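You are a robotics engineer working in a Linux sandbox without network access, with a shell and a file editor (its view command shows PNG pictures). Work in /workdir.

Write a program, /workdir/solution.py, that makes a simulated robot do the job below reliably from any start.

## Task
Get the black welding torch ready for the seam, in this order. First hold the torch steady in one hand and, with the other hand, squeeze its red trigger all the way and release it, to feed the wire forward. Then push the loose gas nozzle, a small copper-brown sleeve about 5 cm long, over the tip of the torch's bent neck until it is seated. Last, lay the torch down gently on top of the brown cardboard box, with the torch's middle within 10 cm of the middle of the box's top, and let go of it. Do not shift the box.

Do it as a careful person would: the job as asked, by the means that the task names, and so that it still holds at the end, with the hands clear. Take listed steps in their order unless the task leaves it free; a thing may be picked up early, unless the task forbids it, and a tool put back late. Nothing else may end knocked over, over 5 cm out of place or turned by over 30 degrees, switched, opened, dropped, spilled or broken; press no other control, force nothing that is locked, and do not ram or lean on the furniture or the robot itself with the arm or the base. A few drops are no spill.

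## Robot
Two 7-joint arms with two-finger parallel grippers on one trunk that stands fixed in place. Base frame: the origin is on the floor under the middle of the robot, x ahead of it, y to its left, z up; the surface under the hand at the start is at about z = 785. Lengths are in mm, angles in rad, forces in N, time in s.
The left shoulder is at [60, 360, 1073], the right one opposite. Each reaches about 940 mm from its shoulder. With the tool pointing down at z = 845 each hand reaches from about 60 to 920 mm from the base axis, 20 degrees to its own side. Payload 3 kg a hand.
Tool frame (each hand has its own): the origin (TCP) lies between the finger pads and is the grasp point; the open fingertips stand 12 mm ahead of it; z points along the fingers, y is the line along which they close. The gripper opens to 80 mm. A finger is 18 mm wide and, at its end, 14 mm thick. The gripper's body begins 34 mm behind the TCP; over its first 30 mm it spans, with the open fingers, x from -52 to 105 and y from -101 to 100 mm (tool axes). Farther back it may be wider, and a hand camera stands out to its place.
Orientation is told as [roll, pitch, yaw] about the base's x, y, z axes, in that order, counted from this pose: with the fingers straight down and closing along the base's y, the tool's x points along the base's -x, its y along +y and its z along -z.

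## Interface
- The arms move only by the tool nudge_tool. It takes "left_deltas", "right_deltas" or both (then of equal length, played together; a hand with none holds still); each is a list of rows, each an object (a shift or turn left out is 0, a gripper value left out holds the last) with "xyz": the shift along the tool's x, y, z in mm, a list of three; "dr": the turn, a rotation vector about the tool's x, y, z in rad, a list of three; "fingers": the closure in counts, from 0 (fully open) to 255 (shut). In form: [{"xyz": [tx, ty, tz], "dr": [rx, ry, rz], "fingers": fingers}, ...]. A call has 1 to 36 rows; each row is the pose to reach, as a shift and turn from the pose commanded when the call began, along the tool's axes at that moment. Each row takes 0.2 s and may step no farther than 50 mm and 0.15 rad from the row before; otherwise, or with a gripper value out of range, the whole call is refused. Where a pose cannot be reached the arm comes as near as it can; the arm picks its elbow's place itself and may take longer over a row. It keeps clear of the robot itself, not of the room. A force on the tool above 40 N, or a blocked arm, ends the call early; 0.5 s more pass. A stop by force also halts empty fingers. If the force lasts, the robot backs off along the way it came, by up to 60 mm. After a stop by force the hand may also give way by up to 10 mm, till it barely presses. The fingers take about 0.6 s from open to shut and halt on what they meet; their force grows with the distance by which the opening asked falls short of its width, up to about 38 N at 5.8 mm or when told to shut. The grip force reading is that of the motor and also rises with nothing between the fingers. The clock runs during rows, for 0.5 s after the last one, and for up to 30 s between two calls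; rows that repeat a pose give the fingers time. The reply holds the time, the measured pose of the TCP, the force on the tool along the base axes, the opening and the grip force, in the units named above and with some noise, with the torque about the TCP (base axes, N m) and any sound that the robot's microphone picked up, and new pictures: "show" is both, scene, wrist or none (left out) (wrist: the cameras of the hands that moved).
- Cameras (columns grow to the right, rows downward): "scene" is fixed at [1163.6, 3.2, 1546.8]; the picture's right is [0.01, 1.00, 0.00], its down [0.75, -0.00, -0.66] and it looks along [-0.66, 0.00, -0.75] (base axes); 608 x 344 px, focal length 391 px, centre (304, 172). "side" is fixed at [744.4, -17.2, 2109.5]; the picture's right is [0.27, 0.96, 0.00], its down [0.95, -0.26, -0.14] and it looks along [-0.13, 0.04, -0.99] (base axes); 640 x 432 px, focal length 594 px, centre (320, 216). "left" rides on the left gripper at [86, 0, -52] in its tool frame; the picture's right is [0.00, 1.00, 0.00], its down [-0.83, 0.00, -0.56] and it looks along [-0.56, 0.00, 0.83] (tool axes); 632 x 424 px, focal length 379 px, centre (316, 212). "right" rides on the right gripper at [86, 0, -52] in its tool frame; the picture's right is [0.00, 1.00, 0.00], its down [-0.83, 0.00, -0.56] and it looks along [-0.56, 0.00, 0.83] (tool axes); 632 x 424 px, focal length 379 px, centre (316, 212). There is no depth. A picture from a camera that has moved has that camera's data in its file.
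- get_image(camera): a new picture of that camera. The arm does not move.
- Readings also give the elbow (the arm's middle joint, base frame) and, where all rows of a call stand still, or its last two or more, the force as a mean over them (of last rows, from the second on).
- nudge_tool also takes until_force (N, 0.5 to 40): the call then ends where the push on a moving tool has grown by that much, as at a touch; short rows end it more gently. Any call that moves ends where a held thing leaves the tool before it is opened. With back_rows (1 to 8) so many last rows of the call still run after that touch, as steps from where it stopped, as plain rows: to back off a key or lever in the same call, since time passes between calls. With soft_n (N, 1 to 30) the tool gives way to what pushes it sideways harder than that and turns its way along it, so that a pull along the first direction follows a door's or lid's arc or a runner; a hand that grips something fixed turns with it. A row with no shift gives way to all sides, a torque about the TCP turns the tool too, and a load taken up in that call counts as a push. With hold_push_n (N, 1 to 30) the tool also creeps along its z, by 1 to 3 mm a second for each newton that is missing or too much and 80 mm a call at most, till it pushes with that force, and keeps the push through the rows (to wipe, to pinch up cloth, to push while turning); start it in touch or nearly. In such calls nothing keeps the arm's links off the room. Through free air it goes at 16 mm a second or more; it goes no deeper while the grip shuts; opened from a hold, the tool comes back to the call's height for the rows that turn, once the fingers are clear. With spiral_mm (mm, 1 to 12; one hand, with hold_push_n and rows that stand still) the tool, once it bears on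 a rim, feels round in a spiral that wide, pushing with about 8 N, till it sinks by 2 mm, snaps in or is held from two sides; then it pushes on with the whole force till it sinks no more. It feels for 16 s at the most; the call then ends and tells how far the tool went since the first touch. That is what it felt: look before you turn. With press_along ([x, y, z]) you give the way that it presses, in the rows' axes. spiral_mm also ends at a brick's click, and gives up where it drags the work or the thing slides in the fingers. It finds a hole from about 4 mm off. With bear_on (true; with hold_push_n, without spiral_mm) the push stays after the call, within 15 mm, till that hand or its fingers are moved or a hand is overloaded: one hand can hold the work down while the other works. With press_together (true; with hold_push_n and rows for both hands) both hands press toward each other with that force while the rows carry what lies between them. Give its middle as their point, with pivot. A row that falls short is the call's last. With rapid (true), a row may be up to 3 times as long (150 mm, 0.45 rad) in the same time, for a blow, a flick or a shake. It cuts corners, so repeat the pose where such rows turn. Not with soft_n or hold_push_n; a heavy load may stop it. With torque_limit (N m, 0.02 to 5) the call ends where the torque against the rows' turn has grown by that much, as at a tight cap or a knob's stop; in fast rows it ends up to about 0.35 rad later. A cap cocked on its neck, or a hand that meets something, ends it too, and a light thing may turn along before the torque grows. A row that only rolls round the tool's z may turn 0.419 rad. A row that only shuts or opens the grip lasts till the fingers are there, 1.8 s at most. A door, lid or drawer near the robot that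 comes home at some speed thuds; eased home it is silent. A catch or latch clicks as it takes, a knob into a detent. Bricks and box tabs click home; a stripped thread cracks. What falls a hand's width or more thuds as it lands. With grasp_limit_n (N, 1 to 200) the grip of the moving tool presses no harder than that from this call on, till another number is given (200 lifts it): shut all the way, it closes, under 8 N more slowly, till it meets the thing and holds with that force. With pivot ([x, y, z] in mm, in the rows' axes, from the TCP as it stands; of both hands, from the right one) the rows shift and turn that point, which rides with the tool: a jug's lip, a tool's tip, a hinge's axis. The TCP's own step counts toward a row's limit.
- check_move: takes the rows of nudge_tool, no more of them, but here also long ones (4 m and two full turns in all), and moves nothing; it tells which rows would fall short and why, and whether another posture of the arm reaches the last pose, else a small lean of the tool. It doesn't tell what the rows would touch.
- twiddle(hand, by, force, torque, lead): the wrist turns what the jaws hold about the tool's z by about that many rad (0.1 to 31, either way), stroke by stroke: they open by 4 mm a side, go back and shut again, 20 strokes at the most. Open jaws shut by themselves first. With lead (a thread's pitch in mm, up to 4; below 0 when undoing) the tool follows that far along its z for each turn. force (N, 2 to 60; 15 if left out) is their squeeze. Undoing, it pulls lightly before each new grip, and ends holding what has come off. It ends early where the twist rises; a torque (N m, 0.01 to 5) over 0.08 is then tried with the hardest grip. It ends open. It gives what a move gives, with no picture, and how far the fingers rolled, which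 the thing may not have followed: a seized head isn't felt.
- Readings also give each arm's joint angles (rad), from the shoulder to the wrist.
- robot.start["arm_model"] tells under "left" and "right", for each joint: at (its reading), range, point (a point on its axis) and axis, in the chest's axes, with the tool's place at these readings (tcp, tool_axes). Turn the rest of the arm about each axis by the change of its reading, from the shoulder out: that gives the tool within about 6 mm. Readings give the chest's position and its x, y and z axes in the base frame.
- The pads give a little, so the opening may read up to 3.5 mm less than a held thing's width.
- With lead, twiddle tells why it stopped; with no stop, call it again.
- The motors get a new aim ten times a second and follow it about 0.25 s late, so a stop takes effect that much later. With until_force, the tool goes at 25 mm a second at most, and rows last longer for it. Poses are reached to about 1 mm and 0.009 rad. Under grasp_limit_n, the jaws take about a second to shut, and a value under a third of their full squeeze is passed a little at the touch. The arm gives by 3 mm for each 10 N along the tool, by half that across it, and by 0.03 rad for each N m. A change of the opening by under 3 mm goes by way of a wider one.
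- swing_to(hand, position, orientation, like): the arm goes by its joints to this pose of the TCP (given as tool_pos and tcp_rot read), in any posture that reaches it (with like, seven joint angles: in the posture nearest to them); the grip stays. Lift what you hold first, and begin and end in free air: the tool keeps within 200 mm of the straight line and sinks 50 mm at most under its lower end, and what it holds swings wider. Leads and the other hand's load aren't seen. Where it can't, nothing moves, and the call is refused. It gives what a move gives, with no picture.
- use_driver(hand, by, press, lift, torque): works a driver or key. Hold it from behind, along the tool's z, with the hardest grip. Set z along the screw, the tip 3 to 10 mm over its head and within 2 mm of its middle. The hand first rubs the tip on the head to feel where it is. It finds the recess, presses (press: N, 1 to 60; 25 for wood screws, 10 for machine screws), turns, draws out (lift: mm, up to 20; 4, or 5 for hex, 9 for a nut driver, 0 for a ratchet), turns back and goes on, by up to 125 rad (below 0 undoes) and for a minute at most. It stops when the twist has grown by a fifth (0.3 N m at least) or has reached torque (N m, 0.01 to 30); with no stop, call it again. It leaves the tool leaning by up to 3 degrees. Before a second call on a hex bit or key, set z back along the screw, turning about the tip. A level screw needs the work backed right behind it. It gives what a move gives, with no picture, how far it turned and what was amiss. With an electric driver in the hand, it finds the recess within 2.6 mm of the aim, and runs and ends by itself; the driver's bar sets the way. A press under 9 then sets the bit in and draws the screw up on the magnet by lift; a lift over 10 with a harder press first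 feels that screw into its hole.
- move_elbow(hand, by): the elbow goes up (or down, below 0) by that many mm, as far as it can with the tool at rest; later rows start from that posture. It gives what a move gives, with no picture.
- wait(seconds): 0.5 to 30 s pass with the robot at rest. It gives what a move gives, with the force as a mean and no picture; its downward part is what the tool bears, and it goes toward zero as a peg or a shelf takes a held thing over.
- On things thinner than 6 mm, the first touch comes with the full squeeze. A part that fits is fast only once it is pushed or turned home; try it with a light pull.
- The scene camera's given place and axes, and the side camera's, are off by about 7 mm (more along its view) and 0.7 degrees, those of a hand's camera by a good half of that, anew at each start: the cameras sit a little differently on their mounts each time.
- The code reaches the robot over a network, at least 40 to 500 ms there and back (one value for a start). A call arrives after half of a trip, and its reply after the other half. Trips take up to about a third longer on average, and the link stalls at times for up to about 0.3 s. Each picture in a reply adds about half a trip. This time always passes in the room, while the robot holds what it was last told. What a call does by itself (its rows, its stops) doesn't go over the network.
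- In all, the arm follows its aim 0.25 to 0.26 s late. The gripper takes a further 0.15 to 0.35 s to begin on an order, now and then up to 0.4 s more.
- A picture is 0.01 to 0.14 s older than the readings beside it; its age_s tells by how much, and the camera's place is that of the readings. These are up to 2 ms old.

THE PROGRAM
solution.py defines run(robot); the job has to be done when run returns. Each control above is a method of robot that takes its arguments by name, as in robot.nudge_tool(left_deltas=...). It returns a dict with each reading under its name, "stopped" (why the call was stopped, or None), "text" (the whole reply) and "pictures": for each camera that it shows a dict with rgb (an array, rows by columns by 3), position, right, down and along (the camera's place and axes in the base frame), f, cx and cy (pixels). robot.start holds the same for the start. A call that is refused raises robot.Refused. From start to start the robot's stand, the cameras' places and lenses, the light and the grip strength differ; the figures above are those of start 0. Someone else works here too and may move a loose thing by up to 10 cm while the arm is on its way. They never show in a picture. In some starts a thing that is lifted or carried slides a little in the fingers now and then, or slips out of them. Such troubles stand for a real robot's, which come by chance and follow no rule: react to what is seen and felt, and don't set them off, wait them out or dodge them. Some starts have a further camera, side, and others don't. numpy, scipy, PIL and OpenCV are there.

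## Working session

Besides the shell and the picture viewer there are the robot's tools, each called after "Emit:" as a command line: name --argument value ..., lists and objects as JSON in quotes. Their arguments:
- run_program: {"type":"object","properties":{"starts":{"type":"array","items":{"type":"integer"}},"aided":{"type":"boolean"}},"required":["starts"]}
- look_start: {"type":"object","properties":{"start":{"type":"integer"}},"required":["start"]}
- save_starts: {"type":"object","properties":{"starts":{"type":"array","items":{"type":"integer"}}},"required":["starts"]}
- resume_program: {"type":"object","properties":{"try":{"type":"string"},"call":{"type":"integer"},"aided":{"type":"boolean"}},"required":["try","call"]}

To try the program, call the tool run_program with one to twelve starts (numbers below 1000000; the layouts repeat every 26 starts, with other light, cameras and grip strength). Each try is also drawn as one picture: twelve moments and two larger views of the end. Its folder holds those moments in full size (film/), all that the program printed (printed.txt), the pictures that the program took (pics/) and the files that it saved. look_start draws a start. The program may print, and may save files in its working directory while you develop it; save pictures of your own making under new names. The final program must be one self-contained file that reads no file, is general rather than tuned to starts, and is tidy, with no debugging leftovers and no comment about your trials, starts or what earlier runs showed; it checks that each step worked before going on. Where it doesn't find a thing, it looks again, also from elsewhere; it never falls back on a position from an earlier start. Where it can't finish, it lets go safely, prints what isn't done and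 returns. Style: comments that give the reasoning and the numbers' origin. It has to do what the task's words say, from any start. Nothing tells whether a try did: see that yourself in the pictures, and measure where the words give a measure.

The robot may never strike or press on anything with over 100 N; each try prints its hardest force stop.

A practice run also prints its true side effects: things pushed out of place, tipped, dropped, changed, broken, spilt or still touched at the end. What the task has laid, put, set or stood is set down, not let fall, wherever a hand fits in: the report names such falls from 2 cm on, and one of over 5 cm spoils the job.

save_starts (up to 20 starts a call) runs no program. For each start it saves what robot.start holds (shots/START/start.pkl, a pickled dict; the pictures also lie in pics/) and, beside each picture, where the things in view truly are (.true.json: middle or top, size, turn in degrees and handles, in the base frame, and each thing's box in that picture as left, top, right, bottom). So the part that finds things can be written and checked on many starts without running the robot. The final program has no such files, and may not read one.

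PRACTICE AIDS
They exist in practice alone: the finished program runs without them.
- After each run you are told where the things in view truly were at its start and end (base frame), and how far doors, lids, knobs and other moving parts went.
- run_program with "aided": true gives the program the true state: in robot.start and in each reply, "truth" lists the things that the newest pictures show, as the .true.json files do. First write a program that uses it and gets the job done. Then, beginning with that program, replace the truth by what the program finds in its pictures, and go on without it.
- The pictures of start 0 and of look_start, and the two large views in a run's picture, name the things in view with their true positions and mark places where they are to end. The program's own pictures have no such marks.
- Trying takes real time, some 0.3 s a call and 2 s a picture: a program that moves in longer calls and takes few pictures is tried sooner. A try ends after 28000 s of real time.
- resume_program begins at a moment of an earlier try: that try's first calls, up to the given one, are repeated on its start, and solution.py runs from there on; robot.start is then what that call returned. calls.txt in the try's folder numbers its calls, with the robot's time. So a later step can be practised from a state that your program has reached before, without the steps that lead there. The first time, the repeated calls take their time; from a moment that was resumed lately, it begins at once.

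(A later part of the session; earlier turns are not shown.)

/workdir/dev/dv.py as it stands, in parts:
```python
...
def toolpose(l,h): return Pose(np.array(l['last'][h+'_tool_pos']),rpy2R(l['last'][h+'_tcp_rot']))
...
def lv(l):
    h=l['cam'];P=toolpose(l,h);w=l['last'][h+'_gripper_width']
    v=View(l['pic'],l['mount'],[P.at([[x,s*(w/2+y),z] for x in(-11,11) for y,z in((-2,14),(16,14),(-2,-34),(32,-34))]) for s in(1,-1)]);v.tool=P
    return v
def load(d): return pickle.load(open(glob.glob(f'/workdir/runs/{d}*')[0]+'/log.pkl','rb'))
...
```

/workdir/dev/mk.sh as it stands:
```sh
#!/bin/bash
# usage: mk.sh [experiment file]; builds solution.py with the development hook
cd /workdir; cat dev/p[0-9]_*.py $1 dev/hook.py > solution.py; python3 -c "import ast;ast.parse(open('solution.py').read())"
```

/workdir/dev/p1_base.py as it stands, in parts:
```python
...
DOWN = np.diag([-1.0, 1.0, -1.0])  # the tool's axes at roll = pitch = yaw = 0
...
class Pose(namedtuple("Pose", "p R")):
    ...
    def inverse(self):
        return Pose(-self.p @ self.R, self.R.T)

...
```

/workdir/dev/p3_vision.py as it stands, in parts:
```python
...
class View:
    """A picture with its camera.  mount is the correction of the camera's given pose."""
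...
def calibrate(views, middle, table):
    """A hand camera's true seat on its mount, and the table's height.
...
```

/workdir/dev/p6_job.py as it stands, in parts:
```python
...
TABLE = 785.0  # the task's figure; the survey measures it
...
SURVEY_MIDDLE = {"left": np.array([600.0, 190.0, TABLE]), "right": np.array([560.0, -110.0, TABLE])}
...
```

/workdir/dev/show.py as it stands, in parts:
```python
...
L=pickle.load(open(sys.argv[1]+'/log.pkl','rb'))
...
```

Emit:
run_program --starts '[401,402,403,404,405,406,407,408,409,410,411,412]'

```text
start 401: the program ran to its end; ended at 410 s after 179 calls; force stops 0; side effects: none; picture: runs/030_start401/film.png
truly, at the start (base frame, mm): welding torch middle [532.0, -124.0, 804.0], turned -90.0 degrees; torch trigger middle [552.0, -134.0, 803.0], turned to -0.0 degrees (shut 0.0, open 8.0); wire carton middle [790.0, -60.0, 820.0], turned -90.0 degrees; gas nozzle middle [600.0, 170.0, 811.0], turned -90.0 degrees; angle bracket middle [787.0, -250.0, 804.0], turned -90.0 degrees; fillet base plate middle [770.0, -250.0, 787.0], turned -90.0 degrees; butt joint plate middle [764.0, 190.0, 787.0], turned -90.0 degrees; butt joint plate middle [816.0, 190.0, 787.0], turned -90.0 degrees; box section offcut middle [830.0, 392.0, 812.0], turned 0.0 degrees; torch cable middle [497.0, -662.0, 778.0]; near frame rail middle [946.0, -208.0, 869.0], turned -90.0 degrees
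truly, at the end (base frame, mm): welding torch middle [727.0, -41.0, 865.0], turned -132.0 degrees; torch trigger middle [735.0, -62.0, 867.0], turned to -0.0 degrees (shut 0.0, open 8.0); wire carton middle [790.0, -60.0, 820.0], turned -90.0 degrees; torch cable middle [504.0, -640.0, 777.0]; box section offcut middle [830.0, 392.0, 812.0], turned 0.0 degrees; angle bracket middle [787.0, -250.0, 804.0], turned -90.0 degrees; gas nozzle middle [716.0, 126.0, 860.0], turned 47.0 degrees; fillet base plate middle [770.0, -250.0, 787.0], turned -90.0 degrees; butt joint plate middle [764.0, 190.0, 787.0], turned -90.0 degrees; butt joint plate middle [816.0, 190.0, 787.0], turned -90.0 degrees
truly, parts that move: torch trigger turns from 0 (shut) to 8 (open) degrees: -0 at the start, -0 to 8 on the way, -0 at the end; near clamp arm turns from 0 (shut) to 85 (open) degrees: 1.3 at the start, 1.3 to 1.3 on the way, 1.3 at the end; near clamp handle turns from 0 (shut) to 60 (open) degrees: -0 at the start, -0 to -0 on the way, -0 at the end
The wire is fed, the nozzle is seated and the torch lies on the box.

start 402: the program ran to its end; ended at 432 s after 178 calls; force stops 0; side effects: none; picture: runs/030_start402/film.png
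truly, at the start (base frame, mm): welding torch middle [532.0, -74.0, 804.0], turned -90.0 degrees; torch trigger middle [552.0, -84.0, 803.0], turned to -0.0 degrees (shut 0.0, open 8.0); wire carton middle [790.0, -10.0, 820.0], turned -90.0 degrees; gas nozzle middle [600.0, 220.0, 811.0], turned -90.0 degrees; angle bracket middle [787.0, -200.0, 804.0], turned -90.0 degrees; fillet base plate middle [770.0, -200.0, 787.0], turned -90.0 degrees; butt joint plate middle [764.0, 240.0, 787.0], turned -90.0 degrees; butt joint plate middle [816.0, 240.0, 787.0], turned -90.0 degrees; near frame rail middle [945.0, -158.0, 869.0], turned -90.0 degrees; box section offcut middle [830.0, 442.0, 812.0], turned 0.0 degrees
truly, at the end (base frame, mm): welding torch middle [733.0, 10.0, 865.0], turned -134.0 degrees; torch trigger middle [741.0, -11.0, 867.0], turned to -0.0 degrees (shut 0.0, open 8.0); wire carton middle [790.0, -10.0, 820.0], turned -90.0 degrees; torch cable middle [504.0, -590.0, 777.0]; gas nozzle middle [727.0, 177.0, 860.0], turned 59.0 degrees; box section offcut middle [830.0, 442.0, 812.0], turned 0.0 degrees; butt joint plate middle [764.0, 240.0, 787.0], turned -90.0 degrees; angle bracket middle [787.0, -200.0, 804.0], turned -90.0 degrees; fillet base plate middle [770.0, -200.0, 787.0], turned -90.0 degrees; butt joint plate middle [816.0, 240.0, 787.0], turned -90.0 degrees
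truly, parts that move: torch trigger turns from 0 (shut) to 8 (open) degrees: -0 at the start, -0 to 8 on the way, -0 at the end
The wire is fed, the nozzle is seated and the torch lies on the box.

start 403: the program ran to its end; ended at 404 s after 177 calls; force stops 0; side effects: none; picture: runs/030_start403/film.png
truly, at the start (base frame, mm): welding torch middle [582.0, -124.0, 804.0], turned -90.0 degrees; torch trigger middle [602.0, -134.0, 803.0], turned to -0.0 degrees (shut 0.0, open 8.0); wire carton middle [840.0, -60.0, 820.0], turned -90.0 degrees; gas nozzle middle [650.0, 170.0, 811.0], turned -90.0 degrees; butt joint plate middle [814.0, 190.0, 787.0], turned -90.0 degrees; butt joint plate middle [866.0, 190.0, 787.0], turned -90.0 degrees; fillet base plate middle [820.0, -250.0, 787.0], turned -90.0 degrees; angle bracket middle [837.0, -250.0, 804.0], turned -90.0 degrees; box section offcut middle [880.0, 392.0, 812.0], turned 0.0 degrees
truly, at the end (base frame, mm): welding torch middle [786.0, -37.0, 865.0], turned -135.0 degrees; torch trigger middle [792.0, -58.0, 867.0], turned to -0.0 degrees (shut 0.0, open 8.0); wire carton middle [840.0, -60.0, 820.0], turned -90.0 degrees; torch cable middle [553.0, -640.0, 776.0]; gas nozzle middle [784.0, 130.0, 859.0], turned 45.0 degrees; box section offcut middle [880.0, 392.0, 812.0], turned 0.0 degrees; fillet base plate middle [820.0, -250.0, 787.0], turned -90.0 degrees; angle bracket middle [837.0, -250.0, 804.0], turned -90.0 degrees; butt joint plate middle [814.0, 190.0, 787.0], turned -90.0 degrees
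truly, parts that move: torch trigger turns from 0 (shut) to 8 (open) degrees: -0 at the start, -0 to 8 on the way, -0 at the end; near clamp arm turns from 0 (shut) to 85 (open) degrees: 1.3 at the start, 1.3 to 1.3 on the way, 1.3 at the end; near clamp handle turns from 0 (shut) to 60 (open) degrees: -0 at the start, -0 to -0 on the way, -0 at the end
The wire is fed, the nozzle is seated and the torch lies on the box.

start 404: the program ran to its end; ended at 445 s after 177 calls; force stops 0; side effects: none; picture: runs/030_start404/film.png
truly, at the start (base frame, mm): welding torch middle [532.0, -174.0, 804.0], turned -90.0 degrees; torch trigger middle [552.0, -184.0, 803.0], turned to -0.0 degrees (shut 0.0, open 8.0); wire carton middle [790.0, -110.0, 820.0], turned -90.0 degrees; gas nozzle middle [600.0, 120.0, 811.0], turned -90.0 degrees; butt joint plate middle [764.0, 140.0, 787.0], turned -90.0 degrees; butt joint plate middle [816.0, 140.0, 787.0], turned -90.0 degrees; box section offcut middle [830.0, 342.0, 812.0], turned 0.0 degrees; square tube middle [964.0, 312.0, 865.0], turned 0.0 degrees; square tube middle [967.0, 333.0, 865.0], turned 0.0 degrees; angle bracket middle [787.0, -300.0, 804.0], turned -90.0 degrees; square tube middle [970.0, 354.0, 865.0], turned 0.0 degrees; fillet base plate middle [770.0, -300.0, 787.0], turned -90.0 degrees
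truly, at the end (base frame, mm): welding torch middle [734.0, -87.0, 865.0], turned -135.0 degrees; torch trigger middle [741.0, -108.0, 867.0], turned to -0.0 degrees (shut 0.0, open 8.0); wire carton middle [790.0, -110.0, 820.0], turned -90.0 degrees; angle bracket middle [787.0, -300.0, 804.0], turned -90.0 degrees; fillet base plate middle [770.0, -300.0, 787.0], turned -90.0 degrees; box section offcut middle [830.0, 342.0, 812.0], turned 0.0 degrees; torch cable middle [502.0, -690.0, 776.0]; gas nozzle middle [732.0, 80.0, 859.0], turned 52.0 degrees; butt joint plate middle [764.0, 140.0, 787.0], turned -90.0 degrees
truly, parts that move: torch trigger turns from 0 (shut) to 8 (open) degrees: -0 at the start, -0 to 8 on the way, -0 at the end; near clamp handle turns from 0 (shut) to 60 (open) degrees: -0 at the start, -0 to -0 on the way, -0 at the end
The wire is fed, the nozzle is seated and the torch lies on the box.

start 405: the program ran to its end; ended at 448 s after 177 calls; force stops 0; side effects: none; picture: runs/030_start405/film.png
truly, at the start (base frame, mm): welding torch middle [531.0, -124.0, 804.0], turned -90.0 degrees; torch trigger middle [552.0, -134.0, 803.0], turned to -0.0 degrees (shut 0.0, open 8.0); wire carton middle [790.0, -60.0, 820.0], turned -90.0 degrees; gas nozzle middle [600.0, 170.0, 811.0], turned -90.0 degrees; butt joint plate middle [764.0, 190.0, 787.0], turned -90.0 degrees; fillet base plate middle [770.0, -250.0, 787.0], turned -90.0 degrees; butt joint plate middle [816.0, 190.0, 787.0], turned -90.0 degrees; angle bracket middle [787.0, -250.0, 804.0], turned -90.0 degrees
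truly, at the end (base frame, mm): welding torch middle [732.0, -40.0, 865.0], turned -134.0 degrees; torch trigger middle [739.0, -61.0, 867.0], turned to -0.0 degrees (shut 0.0, open 8.0); wire carton middle [790.0, -60.0, 820.0], turned -90.0 degrees; torch cable middle [503.0, -640.0, 776.0]; box section offcut middle [830.0, 392.0, 812.0], turned 0.0 degrees; angle bracket middle [787.0, -250.0, 804.0], turned -90.0 degrees; fillet base plate middle [770.0, -250.0, 787.0], turned -90.0 degrees; gas nozzle middle [725.0, 128.0, 860.0], turned 53.0 degrees; butt joint plate middle [764.0, 190.0, 787.0], turned -90.0 degrees; butt joint plate middle [816.0, 190.0, 787.0], turned -90.0 degrees
truly, parts that move: torch trigger turns from 0 (shut) to 8 (open) degrees: -0 at the start, -0 to 8 on the way, -0 at the end; near clamp arm turns from 0 (shut) to 85 (open) degrees: 1.3 at the start, 1.3 to 1.3 on the way, 1.3 at the end; near clamp handle turns from 0 (shut) to 60 (open) degrees: -0 at the start, -0 to -0 on the way, -0 at the end
The wire is fed, the nozzle is seated and the torch lies on the box.

start 406: the program ran to its end; ended at 391 s after 174 calls; force stops 0; side effects: none; picture: runs/030_start406/film.png
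truly, at the start (base frame, mm): welding torch middle [532.0, -74.0, 804.0], turned -90.0 degrees; torch trigger middle [552.0, -84.0, 803.0], turned to -0.0 degrees (shut 0.0, open 8.0); wire carton middle [790.0, -10.0, 820.0], turned -90.0 degrees; gas nozzle middle [600.0, 220.0, 811.0], turned -90.0 degrees; butt joint plate middle [764.0, 240.0, 787.0], turned -90.0 degrees; angle bracket middle [787.0, -200.0, 804.0], turned -90.0 degrees; fillet base plate middle [770.0, -200.0, 787.0], turned -90.0 degrees; butt joint plate middle [816.0, 240.0, 787.0], turned -90.0 degrees
truly, at the end (base frame, mm): welding torch middle [734.0, 9.0, 865.0], turned -134.0 degrees; torch trigger middle [741.0, -12.0, 867.0], turned to -0.0 degrees (shut 0.0, open 8.0); wire carton middle [790.0, -10.0, 820.0], turned -90.0 degrees; torch cable middle [504.0, -590.0, 777.0]; gas nozzle middle [728.0, 176.0, 860.0], turned 54.0 degrees; box section offcut middle [830.0, 442.0, 812.0], turned 0.0 degrees; butt joint plate middle [764.0, 240.0, 787.0], turned -90.0 degrees; angle bracket middle [787.0, -200.0, 804.0], turned -90.0 degrees; fillet base plate middle [770.0, -200.0, 787.0], turned -90.0 degrees; butt joint plate middle [816.0, 240.0, 787.0], turned -90.0 degrees
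truly, parts that move: torch trigger turns from 0 (shut) to 8 (open) degrees: -0 at the start, -0 to 8 on the way, -0 at the end; near clamp handle turns from 0 (shut) to 60 (open) degrees: -0 at the start, -0 to -0 on the way, -0 at the end
The wire is fed, the nozzle is seated and the torch lies on the box.

start 407: the program ran to its end; ended at 819 s after 340 calls; force stops 0; side effects: torch/cap tipped; picture: runs/030_start407/film.png
truly, at the start (base frame, mm): welding torch middle [581.0, -124.0, 804.0], turned -90.0 degrees; torch trigger middle [602.0, -134.0, 803.0], turned to -0.0 degrees (shut 0.0, open 8.0); wire carton middle [840.0, -60.0, 820.0], turned -90.0 degrees; gas nozzle middle [650.0, 170.0, 811.0], turned -90.0 degrees; butt joint plate middle [814.0, 190.0, 787.0], turned -90.0 degrees; butt joint plate middle [866.0, 190.0, 787.0], turned -90.0 degrees; fillet base plate middle [820.0, -250.0, 787.0], turned -90.0 degrees; angle bracket middle [837.0, -250.0, 804.0], turned -90.0 degrees
truly, at the end (base frame, mm): welding torch middle [594.0, -90.0, 800.0], turned -138.0 degrees; torch trigger middle [601.0, -111.0, 802.0], turned to -0.0 degrees (shut 0.0, open 8.0); wire carton middle [840.0, -60.0, 820.0], turned -90.0 degrees; fillet base plate middle [820.0, -250.0, 787.0], turned -90.0 degrees; angle bracket middle [837.0, -250.0, 804.0], turned -90.0 degrees; box section offcut middle [880.0, 392.0, 812.0], turned 0.0 degrees; torch cable middle [471.0, -675.0, 729.0]; butt joint plate middle [814.0, 190.0, 787.0], turned -90.0 degrees
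truly, parts that move: torch trigger turns from 0 (shut) to 8 (open) degrees: -0 at the start, -0 to 8 on the way, -0 at the end
Trying again: stopped in row 12 (left hand): the held thing left the tool; the commanded pose is now the measured one
Trying again: the nozzle does not hold on the tip
Trying again: stopped in row 7 (left hand): the held thing left the tool; the commanded pose is now the measured one
Trying again: the nozzle is not to be seen
Trying again: the nozzle is not to be seen
Not done: seating the nozzle, laying the torch on the box

start 408: the program ran to its end; ended at 445 s after 176 calls; force stops 0; side effects: none; picture: runs/030_start408/film.png
truly, at the start (base frame, mm): welding torch middle [531.0, -174.0, 804.0], turned -90.0 degrees; torch trigger middle [551.0, -184.0, 803.0], turned to -0.0 degrees (shut 0.0, open 8.0); wire carton middle [790.0, -110.0, 820.0], turned -90.0 degrees; gas nozzle middle [600.0, 120.0, 811.0], turned -90.0 degrees; butt joint plate middle [764.0, 140.0, 787.0], turned -90.0 degrees; angle bracket middle [787.0, -300.0, 804.0], turned -90.0 degrees; butt joint plate middle [816.0, 140.0, 787.0], turned -90.0 degrees; fillet base plate middle [770.0, -300.0, 787.0], turned -90.0 degrees; box section offcut middle [830.0, 342.0, 812.0], turned 0.0 degrees
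truly, at the end (base frame, mm): welding torch middle [734.0, -87.0, 865.0], turned -135.0 degrees; torch trigger middle [740.0, -108.0, 867.0], turned to -0.0 degrees (shut 0.0, open 8.0); wire carton middle [790.0, -110.0, 820.0], turned -90.0 degrees; angle bracket middle [787.0, -300.0, 804.0], turned -90.0 degrees; fillet base plate middle [770.0, -300.0, 787.0], turned -90.0 degrees; box section offcut middle [830.0, 342.0, 812.0], turned 0.0 degrees; torch cable middle [502.0, -690.0, 777.0]; gas nozzle middle [732.0, 81.0, 860.0], turned 44.0 degrees; butt joint plate middle [764.0, 140.0, 787.0], turned -90.0 degrees
truly, parts that move: torch trigger turns from 0 (shut) to 8 (open) degrees: -0 at the start, -0 to 8 on the way, -0 at the end; near clamp arm turns from 0 (shut) to 85 (open) degrees: 1.3 at the start, 1.3 to 1.3 on the way, 1.3 at the end; near clamp handle turns from 0 (shut) to 60 (open) degrees: -0 at the start, -0 to -0 on the way, -0 at the end
The wire is fed, the nozzle is seated and the torch lies on the box.

start 409: the program ran to its end; ended at 401 s after 176 calls; force stops 0; side effects: none; picture: runs/030_start409/film.png
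truly, at the start (base frame, mm): welding torch middle [531.0, -124.0, 804.0], turned -90.0 degrees; torch trigger middle [552.0, -134.0, 803.0], turned to -0.0 degrees (shut 0.0, open 8.0); wire carton middle [790.0, -60.0, 820.0], turned -90.0 degrees; gas nozzle middle [600.0, 170.0, 811.0], turned -90.0 degrees; butt joint plate middle [764.0, 190.0, 787.0], turned -90.0 degrees; fillet base plate middle [770.0, -250.0, 787.0], turned -90.0 degrees; angle bracket middle [787.0, -250.0, 804.0], turned -90.0 degrees; butt joint plate middle [816.0, 190.0, 787.0], turned -90.0 degrees; box section offcut middle [830.0, 392.0, 812.0], turned 0.0 degrees
truly, at the end (base frame, mm): welding torch middle [733.0, -39.0, 865.0], turned -133.0 degrees; torch trigger middle [740.0, -60.0, 867.0], turned to -0.0 degrees (shut 0.0, open 8.0); wire carton middle [790.0, -60.0, 820.0], turned -90.0 degrees; torch cable middle [505.0, -640.0, 777.0]; box section offcut middle [830.0, 392.0, 812.0], turned 0.0 degrees; gas nozzle middle [725.0, 128.0, 860.0], turned 47.0 degrees; angle bracket middle [787.0, -250.0, 804.0], turned -90.0 degrees; fillet base plate middle [770.0, -250.0, 787.0], turned -90.0 degrees; butt joint plate middle [764.0, 190.0, 787.0], turned -90.0 degrees; butt joint plate middle [816.0, 190.0, 787.0], turned -90.0 degrees
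truly, parts that move: torch trigger turns from 0 (shut) to 8 (open) degrees: -0 at the start, -0 to 8 on the way, -0 at the end; near clamp arm turns from 0 (shut) to 85 (open) degrees: 1.3 at the start, 1.3 to 1.3 on the way, 1.3 at the end
The wire is fed, the nozzle is seated and the torch lies on the box.

start 410: the program ran to its end; ended at 894 s after 391 calls; force stops 0; side effects: none; picture: runs/030_start410/film.png
truly, at the start (base frame, mm): welding torch middle [532.0, -74.0, 804.0], turned -90.0 degrees; torch trigger middle [552.0, -84.0, 803.0], turned to -0.0 degrees (shut 0.0, open 8.0); wire carton middle [790.0, -10.0, 820.0], turned -90.0 degrees; gas nozzle middle [600.0, 220.0, 811.0], turned -90.0 degrees; butt joint plate middle [764.0, 240.0, 787.0], turned -90.0 degrees; angle bracket middle [787.0, -200.0, 804.0], turned -90.0 degrees; fillet base plate middle [770.0, -200.0, 787.0], turned -90.0 degrees; butt joint plate middle [816.0, 240.0, 787.0], turned -90.0 degrees; box section offcut middle [830.0, 442.0, 812.0], turned 0.0 degrees; near frame rail middle [945.0, -158.0, 869.0], turned -90.0 degrees
truly, at the end (base frame, mm): welding torch middle [732.0, 12.0, 865.0], turned -133.0 degrees; torch trigger middle [740.0, -9.0, 867.0], turned to -0.0 degrees (shut 0.0, open 8.0); wire carton middle [790.0, -10.0, 820.0], turned -90.0 degrees; torch cable middle [504.0, -590.0, 777.0]; gas nozzle middle [723.0, 180.0, 860.0], turned -147.0 degrees; box section offcut middle [832.0, 443.0, 812.0], turned 0.0 degrees; butt joint plate middle [764.0, 240.0, 787.0], turned -90.0 degrees; angle bracket middle [787.0, -200.0, 804.0], turned -90.0 degrees; fillet base plate middle [770.0, -200.0, 787.0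], turned -90.0 degrees; butt joint plate middle [816.0, 240.0, 787.0], turned -90.0 degrees
truly, parts that move: torch trigger turns from 0 (shut) to 8 (open) degrees: -0 at the start, -0 to 8 on the way, -0 at the end; near clamp arm turns from 0 (shut) to 85 (open) degrees: 1.3 at the start, 1.3 to 1.3 on the way, 1.3 at the end; near clamp handle turns from 0 (shut) to 60 (open) degrees: -0 at the start, -0 to -0 on the way, -0 at the end
Trying again: stopped in row 11 (left hand): the held thing left the tool; the commanded pose is now the measured one
Trying again: the left hand met something on its way to the nozzle
Trying again: the left hand met something on its way to the nozzle
Trying again: the left hand met something on its way to the nozzle
Trying again: the left hand met something on its way to the nozzle
Trying again: the left hand met something on its way to the nozzle
Trying again: the left hand met something on its way to the nozzle
The wire is fed, the nozzle is seated and the torch lies on the box.

start 411: the program ran to its end; ended at 386 s after 174 calls; force stops 0; side effects: none; picture: runs/030_start411/film.png
truly, at the start (base frame, mm): welding torch middle [581.0, -124.0, 804.0], turned -90.0 degrees; torch trigger middle [602.0, -134.0, 803.0], turned to -0.0 degrees (shut 0.0, open 8.0); wire carton middle [840.0, -60.0, 820.0], turned -90.0 degrees; gas nozzle middle [650.0, 170.0, 811.0], turned -90.0 degrees; angle bracket middle [837.0, -250.0, 804.0], turned -90.0 degrees; fillet base plate middle [820.0, -250.0, 787.0], turned -90.0 degrees; butt joint plate middle [814.0, 190.0, 787.0], turned -90.0 degrees
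truly, at the end (base frame, mm): welding torch middle [786.0, -37.0, 865.0], turned -135.0 degrees; torch trigger middle [792.0, -58.0, 867.0], turned to -0.0 degrees (shut 0.0, open 8.0); wire carton middle [840.0, -60.0, 820.0], turned -90.0 degrees; torch cable middle [552.0, -640.0, 776.0]; gas nozzle middle [784.0, 130.0, 859.0], turned 45.0 degrees; fillet base plate middle [820.0, -250.0, 787.0], turned -90.0 degrees; box section offcut middle [880.0, 392.0, 812.0], turned 0.0 degrees; angle bracket middle [837.0, -250.0, 804.0], turned -90.0 degrees; butt joint plate middle [814.0, 190.0, 787.0], turned -90.0 degrees
truly, parts that move: torch trigger turns from 0 (shut) to 8 (open) degrees: -0 at the start, -0 to 8 on the way, -0 at the end; near clamp arm turns from 0 (shut) to 85 (open) degrees: 1.3 at the start, 1.3 to 1.3 on the way, 1.3 at the end; near clamp handle turns from 0 (shut) to 60 (open) degrees: -0 at the start, -0 to -0 on the way, -0 at the end
The wire is fed, the nozzle is seated and the torch lies on the box.

start 412: the program ran to its end; ended at 394 s after 177 calls; force stops 0; side effects: none; picture: runs/030_start412/film.png
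truly, at the start (base frame, mm): welding torch middle [532.0, -174.0, 804.0], turned -90.0 degrees; torch trigger middle [552.0, -184.0, 803.0], turned to -0.0 degrees (shut 0.0, open 8.0); wire carton middle [790.0, -110.0, 820.0], turned -90.0 degrees; gas nozzle middle [600.0, 120.0, 811.0], turned -90.0 degrees; butt joint plate middle [764.0, 140.0, 787.0], turned -90.0 degrees; butt joint plate middle [816.0, 140.0, 787.0], turned -90.0 degrees; box section offcut middle [830.0, 342.0, 812.0], turned 0.0 degrees; angle bracket middle [787.0, -300.0, 804.0], turned -90.0 degrees; fillet base plate middle [770.0, -300.0, 787.0], turned -90.0 degrees; square tube middle [964.0, 312.0, 865.0], turned 0.0 degrees; square tube middle [967.0, 333.0, 865.0], turned 0.0 degrees
truly, at the end (base frame, mm): welding torch middle [730.0, -91.0, 865.0], turned -133.0 degrees; torch trigger middle [738.0, -111.0, 867.0], turned to -0.0 degrees (shut 0.0, open 8.0); wire carton middle [790.0, -110.0, 820.0], turned -90.0 degrees; angle bracket middle [787.0, -300.0, 804.0], turned -90.0 degrees; fillet base plate middle [770.0, -300.0, 787.0], turned -90.0 degrees; box section offcut middle [830.0, 342.0, 812.0], turned 0.0 degrees; torch cable middle [504.0, -690.0, 777.0]; gas nozzle middle [722.0, 77.0, 860.0], turned 53.0 degrees; butt joint plate middle [764.0, 140.0, 787.0], turned -90.0 degrees
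truly, parts that move: torch trigger turns from 0 (shut) to 8 (open) degrees: -0 at the start, -0 to 8 on the way, -0 at the end; near clamp arm turns from 0 (shut) to 85 (open) degrees: 1.3 at the start, 1.3 to 1.3 on the way, 1.3 at the end; near clamp handle turns from 0 (shut) to 60 (open) degrees: -0 at the start, -0 to -0 on the way, -0 at the end
The wire is fed, the nozzle is seated and the torch lies on the box.
```

```bash
cd /workdir && cmp solution.py dev/final_v1.py && ls runs/030_start407 && ls runs/030_start407/pics | wc -l && head -c 1500 runs/030_start407/calls.txt && cat runs/030_start407/printed.txt
```

```text
calls.txt
film
film.png
pics
printed.txt
solution.py
224
1 2.5 s nudge_tool
2 4.7 s nudge_tool
3 7.0 s nudge_tool
4 8.2 s nudge_tool
5 12.1 s nudge_tool
6 13.3 s nudge_tool
7 19.0 s nudge_tool
8 20.2 s nudge_tool
9 25.5 s nudge_tool
10 26.6 s nudge_tool
11 31.4 s nudge_tool
12 34.0 s nudge_tool
13 36.8 s nudge_tool
14 38.0 s nudge_tool
15 41.9 s nudge_tool
16 43.1 s nudge_tool
17 49.0 s nudge_tool
18 50.2 s nudge_tool
19 53.9 s nudge_tool
20 55.1 s nudge_tool
21 61.1 s nudge_tool
22 62.3 s nudge_tool
23 65.4 s nudge_tool
24 66.6 s nudge_tool
25 70.5 s nudge_tool
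26 71.8 s nudge_tool
27 74.8 s nudge_tool
28 76.0 s nudge_tool
29 82.9 s nudge_tool
30 84.1 s nudge_tool
31 88.6 s nudge_tool
32 89.8 s nudge_tool
33 92.0 s nudge_tool
34 93.5 s nudge_tool
35 95.7 s nudge_tool
36 99.1 s nudge_tool
37 101.9 s nudge_tool
38 103.0 s nudge_tool
39 105.5 s nudge_tool
40 106.7 s nudge_tool
41 111.3 s nudge_tool
42 113.8 s nudge_tool
43 115.8 s nudge_tool
44 117.4 s nudge_tool
45 119.2 s nudge_tool
46 121.1 s nudge_tool
47 123.7 s nudge_tool
48 124.9 s nudge_tool
49 128.0 s nudge_tool
50 129.2 s nudge_tool
51 133.1 s nudge_tool
52 134.3 s nudge_tool
53 137.4 s nudge_tool
54 138.5 s nudge_tool
55 144.1 s nudge_tool
56 145.2 s nudge_tool
57 149.7 s nudge_tool
58 150.8 s nudge_tool
59 153.0 s nudge_tool
60 155.1 s nudge_tool
61 157.2 s nudge_tool
62 158.4 s nudge_tool
63 161.2 s nudge_tool
64 162.4 s nudge_tool
65 164.9 s nudge_tool
66 166.1 s nudge_tool
67 168.1 s nudge_tool
68 169.6 s nudge_tool
69 172.0 s nudge_tool
70 173.2 s nudge_tool
71 175.7 Trying again: stopped in row 12 (left hand): the held thing left the tool; the commanded pose is now the measured one
Trying again: the nozzle does not hold on the tip
Trying again: stopped in row 7 (left hand): the held thing left the tool; the commanded pose is now the measured one
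Trying again: the nozzle is not to be seen
Trying again: the nozzle is not to be seen
Not done: seating the nozzle, laying the torch on the box
```

View /workdir/runs/030_start407/film.png

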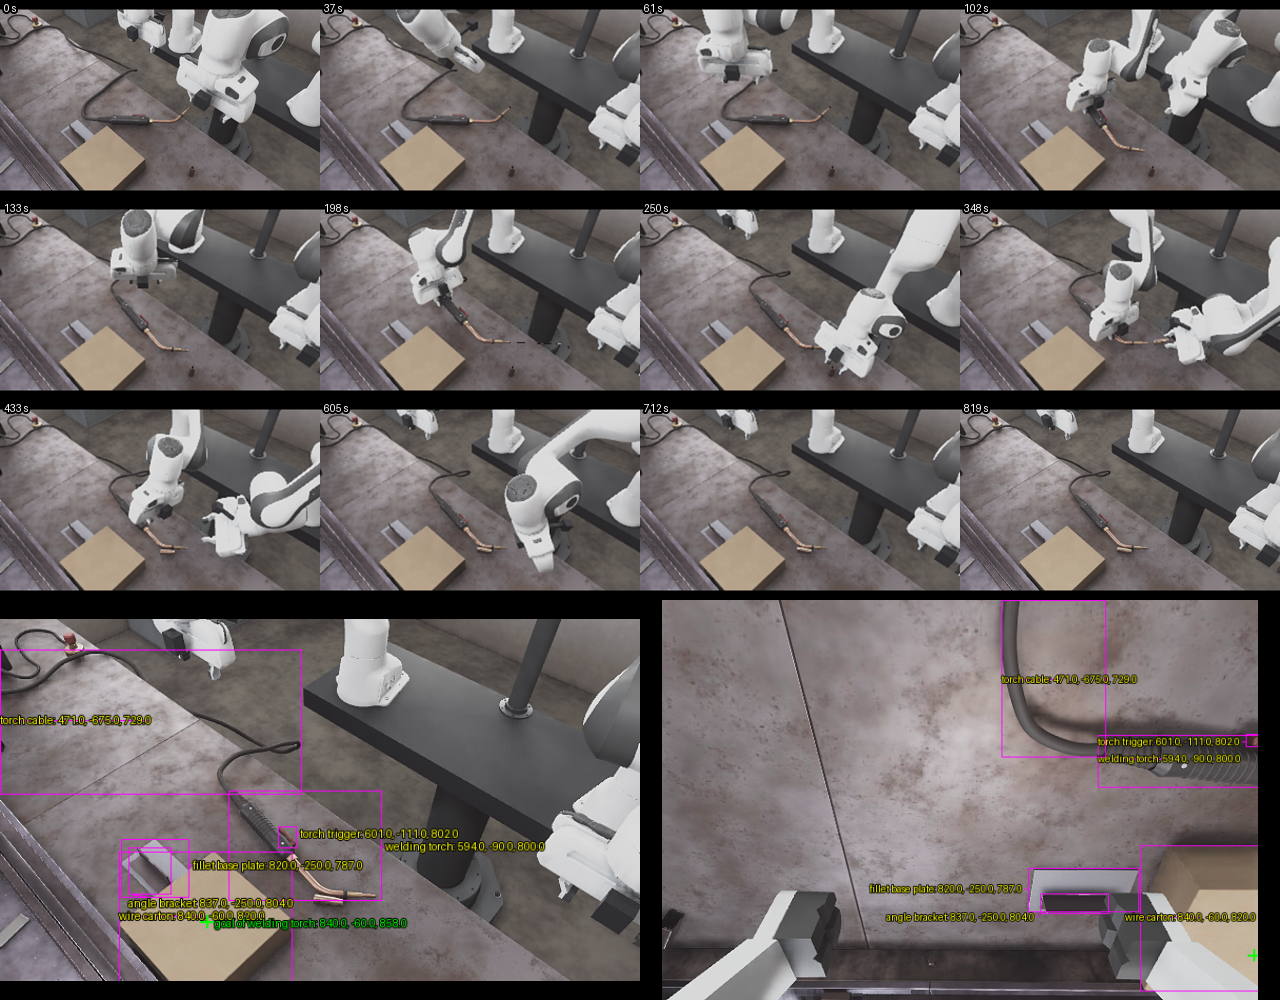

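```bash
cd /workdir && ls runs/030_start407/pics | grep png | tr '\n' ' ' | cut -c1-2200; cat runs/030_start407/pics/$(ls runs/030_start407/pics | grep json | sed -n 50p); cat dev/show.py dev/mont.py
```

```text
000_left.png 000_right.png 000_scene.png 000_side.png 005_left.png 008_left.png 011_left.png 014_left.png 020_right.png 023_right.png 026_right.png 028_right.png 032_right.png 034_right.png 037_right.png 040_right.png 043_right.png 054_left.png 056_left.png 067_right.png 069_right.png 072_right.png 074_right.png 077_right.png 087_left.png 089_left.png 094_left.png 096_left.png 114_right.png 116_right.png 118_right.png 121_right.png 125_left.png 128_left.png 131_left.png 146_right.png 148_right.png 151_right.png 153_right.png 157_left.png 159_left.png 162_left.png 173_right.png 180_left.png 182_left.png 193_left.png 196_left.png 204_left.png 206_left.png 217_left.png 220_left.png 237_right.png 239_right.png 242_right.png 244_right.png 247_left.png 249_left.png 251_left.png 254_left.png 256_left.png 258_left.png 260_left.png 262_left.png 265_left.png 267_left.png 270_left.png 282_right.png 284_right.png 286_right.png 288_right.png 293_left.png 295_left.png 297_left.png 299_left.png 301_left.png 303_left.png 306_left.png 308_left.png 310_left.png 312_left.png 314_left.png 316_left.png 319_left.png 321_left.png 323_left.png 325_left.png 327_left.png 329_left.png 331_left.png 334_left.png 340_right.png 342_right.png 344_right.png 346_right.png 350_left.png 352_left.png 354_left.png 356_left.png 358_left.png 360_left.png 362_left.png 365_left.png 367_left.png 369_left.png 371_left.png 373_left.png 375_left.png 377_left.png 380_left.png 382_left.png 384_left.png 386_left.png 
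{"position": [571.3, 126.3, 924.5], "right": [-0.8083, -0.5888, -0.0023], "down": [-0.5181, 0.7131, -0.4722], "along": [0.2797, -0.3805, -0.8814], "f": 378.9, "cx": 316.0, "cy": 212.0, "age_s": 0.046}import sys,pickle,numpy as np
sys.path.insert(0,'/workdir/dev')
from mont import mont
from PIL import Image
import cv2
L=pickle.load(open(sys.argv[1]+'/log.pkl','rb'))
idx=[int(a) for a in sys.argv[3].split(',')] if len(sys.argv)>3 else range(len(L))
ims=[]
for i in idx:
    im=L[i]['pic']['rgb'].copy(); cv2.putText(im,f"{i} {L[i]['tag']}",(5,16),0,.55,(255,255,0),1,cv2.LINE_AA); ims.append(im)
Image.fromarray(mont(ims,int(sys.argv[2]),float(sys.argv[4]) if len(sys.argv)>4 else 1)).save('/workdir/dev/v.png')
import pickle,numpy as np,cv2,sys
from PIL import Image
def mont(ims,cols,scale=1):
    h=max(i.shape[0] for i in ims);w=max(i.shape[1] for i in ims)
    rows=(len(ims)+cols-1)//cols
    M=np.zeros((rows*h,cols*w,3),np.uint8)
    for k,i in enumerate(ims):
        M[k//cols*h:k//cols*h+i.shape[0],k%cols*w:k%cols*w+i.shape[1]]=i
    if scale!=1: M=cv2.resize(M,None,fx=scale,fy=scale,interpolation=cv2.INTER_AREA if scale<1 else cv2.INTER_CUBIC)
    return M
if __name__=='__main__':
    for cam in ['scene','right','left']:
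        ims=[pickle.load(open(f'shots/{s}/start.pkl','rb'))['pictures'][cam]['rgb'] for s in range(12)]
        Image.fromarray(mont(ims,3)).save(f'dev/m_{cam}.png')
```

```bash
cd /workdir && cat > dev/mklog.py <<'E'
# builds log.pkl for a run without the hook, from its pics (the mount is calibrated anew)
import sys,json,os
exec(open('/workdir/dev/dv.py').read())
def say(*a): pass
d=glob.glob(f'/workdir/runs/{sys.argv[1]}*')[0]; L=[]
for f in sorted(glob.glob(d+'/pics/*.png')):
    n,cam=os.path.basename(f)[:-4].split('_')
    if n=='000': continue
    pic=json.load(open(f[:-4]+'.json')); pic['rgb']=np.array(Image.open(f).convert('RGB'))
    L.append(dict(tag=n+' '+cam,cam=cam,pic=pic))
# the tool's pose from the camera's
ref=load('029_start17')
for h in('left','right'):
    r=[l for l in ref if l['cam']==h][0]; off=toolpose(r,h).inverse()*View(r['pic']).given
    mine=[l for l in L if l['cam']==h]
    for l in mine:
        T=View(l['pic']).given*off.inverse()
        l['last']={h+'_tool_pos':T.p,h+'_tcp_rot':Rotation.from_matrix(T.R@DOWN).as_euler('xyz'),h+'_gripper_width':80}; l['mount']=np.zeros(6)
    m,t,s=calibrate([lv(l) for l in mine[:4]],SURVEY_MIDDLE[h],TABLE); print(h,m,t,len(s))
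    for l in mine: l['mount']=m
pickle.dump(L,open(d+'/log.pkl','wb')); print([(i,l['tag']) for i,l in enumerate(L)][26:70])
E
python3 dev/mklog.py 030_start407 | cut -c1-1200; python3 dev/show.py runs/030_start407 4 28,35,36,37,39,40,41,42,43,44,49,50,51,52,57,58 0.62
```

```text
left [-1.283  0.573  6.314  0.005  0.003  0.005] 784.3633137706129 1184
right [-1.741  2.712 -6.522 -0.006 -0.01  -0.004] 784.201674957467 638
[(26, '118 right'), (27, '121 right'), (28, '125 left'), (29, '128 left'), (30, '131 left'), (31, '146 right'), (32, '148 right'), (33, '151 right'), (34, '153 right'), (35, '157 left'), (36, '159 left'), (37, '162 left'), (38, '173 right'), (39, '180 left'), (40, '182 left'), (41, '193 left'), (42, '196 left'), (43, '204 left'), (44, '206 left'), (45, '217 left'), (46, '220 left'), (47, '237 right'), (48, '239 right'), (49, '242 right'), (50, '244 right'), (51, '247 left'), (52, '249 left'), (53, '251 left'), (54, '254 left'), (55, '256 left'), (56, '258 left'), (57, '260 left'), (58, '262 left'), (59, '265 left'), (60, '267 left'), (61, '270 left'), (62, '282 right'), (63, '284 right'), (64, '286 right'), (65, '288 right'), (66, '293 left'), (67, '295 left'), (68, '297 left'), (69, '299 left')]
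```

View /workdir/dev/v.png

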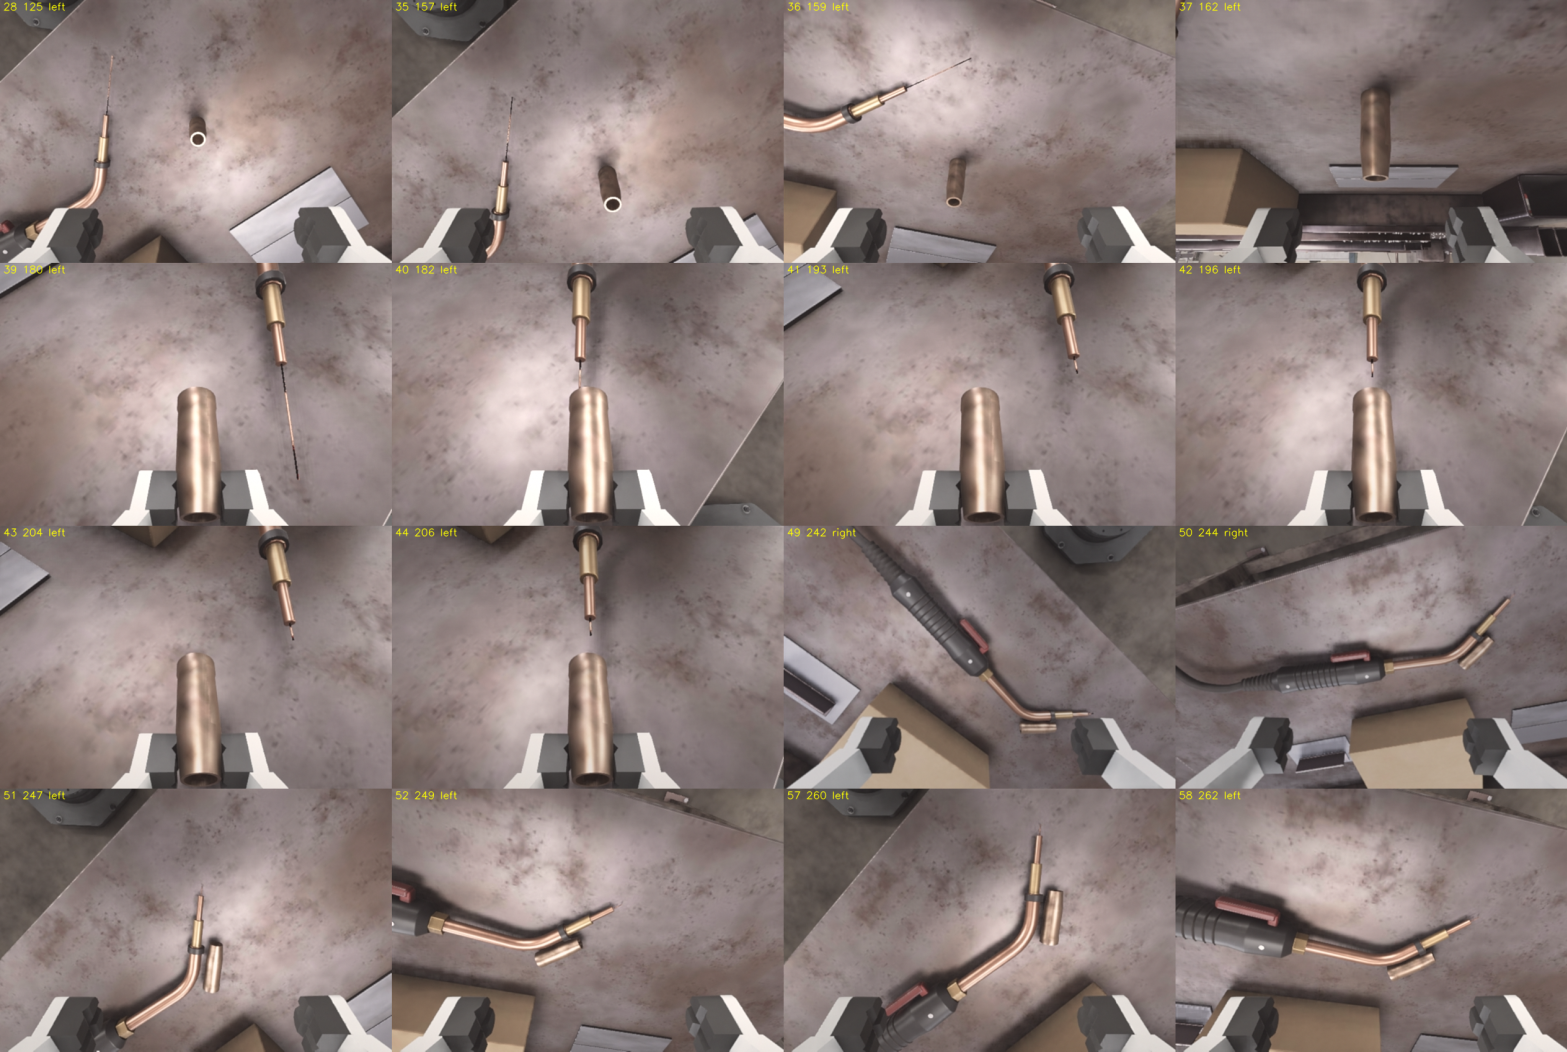

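```bash
cd /workdir && dev/mk.sh && python3 dev/show.py runs/030_start407 3 38,45,46,53,54,61 0.7
```

```text
(no output)
```

View /workdir/dev/v.png

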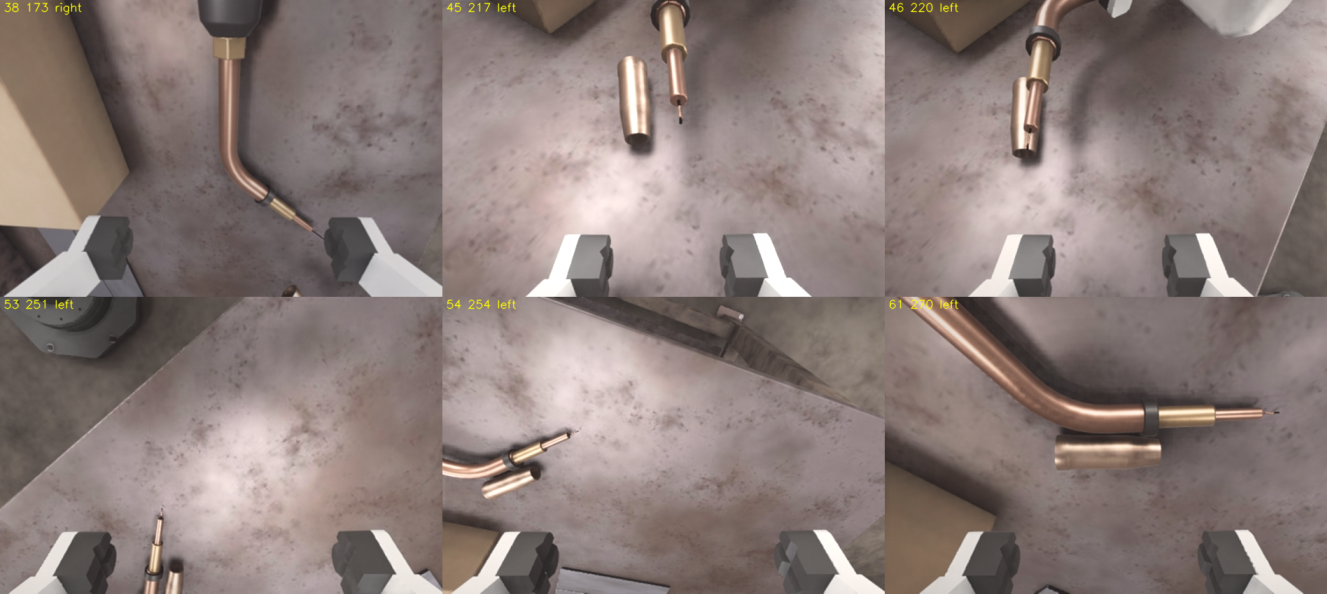

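Emit:
run_program --starts '[407,410]' --aided true

```text
start 407: the program ran to its end; ended at 451 s after 184 calls; force stops 0; side effects: none; picture: runs/031_start407/film.png
truly, at the start (base frame, mm): welding torch middle [581.0, -124.0, 804.0], turned -90.0 degrees; torch trigger middle [602.0, -134.0, 803.0], turned to -0.0 degrees (shut 0.0, open 8.0); wire carton middle [840.0, -60.0, 820.0], turned -90.0 degrees; gas nozzle middle [650.0, 170.0, 811.0], turned -90.0 degrees; butt joint plate middle [814.0, 190.0, 787.0], turned -90.0 degrees; butt joint plate middle [866.0, 190.0, 787.0], turned -90.0 degrees; fillet base plate middle [820.0, -250.0, 787.0], turned -90.0 degrees; angle bracket middle [837.0, -250.0, 804.0], turned -90.0 degrees
truly, at the end (base frame, mm): welding torch middle [786.0, -38.0, 865.0], turned -136.0 degrees; torch trigger middle [792.0, -59.0, 867.0], turned to -0.0 degrees (shut 0.0, open 8.0); wire carton middle [840.0, -60.0, 820.0], turned -90.0 degrees; torch cable middle [552.0, -640.0, 776.0]; gas nozzle middle [785.0, 130.0, 859.0], turned 44.0 degrees; fillet base plate middle [820.0, -250.0, 787.0], turned -90.0 degrees; angle bracket middle [837.0, -250.0, 804.0], turned -90.0 degrees; box section offcut middle [880.0, 392.0, 812.0], turned 0.0 degrees; butt joint plate middle [814.0, 190.0, 787.0], turned -90.0 degrees
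truly, parts that move: torch trigger turns from 0 (shut) to 8 (open) degrees: -0 at the start, -0 to 8 on the way, -0 at the end
The wire is fed, the nozzle is seated and the torch lies on the box.

start 410: the program ran to its end; ended at 413 s after 181 calls; force stops 0; side effects: none; picture: runs/031_start410/film.png
truly, at the start (base frame, mm): welding torch middle [532.0, -74.0, 804.0], turned -90.0 degrees; torch trigger middle [552.0, -84.0, 803.0], turned to -0.0 degrees (shut 0.0, open 8.0); wire carton middle [790.0, -10.0, 820.0], turned -90.0 degrees; gas nozzle middle [600.0, 220.0, 811.0], turned -90.0 degrees; butt joint plate middle [764.0, 240.0, 787.0], turned -90.0 degrees; angle bracket middle [787.0, -200.0, 804.0], turned -90.0 degrees; fillet base plate middle [770.0, -200.0, 787.0], turned -90.0 degrees; butt joint plate middle [816.0, 240.0, 787.0], turned -90.0 degrees; box section offcut middle [830.0, 442.0, 812.0], turned 0.0 degrees; near frame rail middle [945.0, -158.0, 869.0], turned -90.0 degrees
truly, at the end (base frame, mm): welding torch middle [735.0, 12.0, 865.0], turned -135.0 degrees; torch trigger middle [742.0, -9.0, 867.0], turned to -0.0 degrees (shut 0.0, open 8.0); wire carton middle [790.0, -10.0, 820.0], turned -90.0 degrees; torch cable middle [502.0, -590.0, 776.0]; gas nozzle middle [734.0, 180.0, 859.0], turned 48.0 degrees; box section offcut middle [830.0, 442.0, 812.0], turned 0.0 degrees; butt joint plate middle [764.0, 240.0, 787.0], turned -90.0 degrees; angle bracket middle [787.0, -200.0, 804.0], turned -90.0 degrees; fillet base plate middle [770.0, -200.0, 787.0], turned -90.0 degrees; butt joint plate middle [816.0, 240.0, 787.0], turned -90.0 degrees
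truly, parts that move: torch trigger turns from 0 (shut) to 8 (open) degrees: -0 at the start, -0 to 8 on the way, -0 at the end; near clamp arm turns from 0 (shut) to 85 (open) degrees: 1.3 at the start, 1.3 to 1.3 on the way, 1.3 at the end; near clamp handle turns from 0 (shut) to 60 (open) degrees: -0 at the start, -0 to -0 on the way, -0 at the end
The wire is fed, the nozzle is seated and the torch lies on the box.
```

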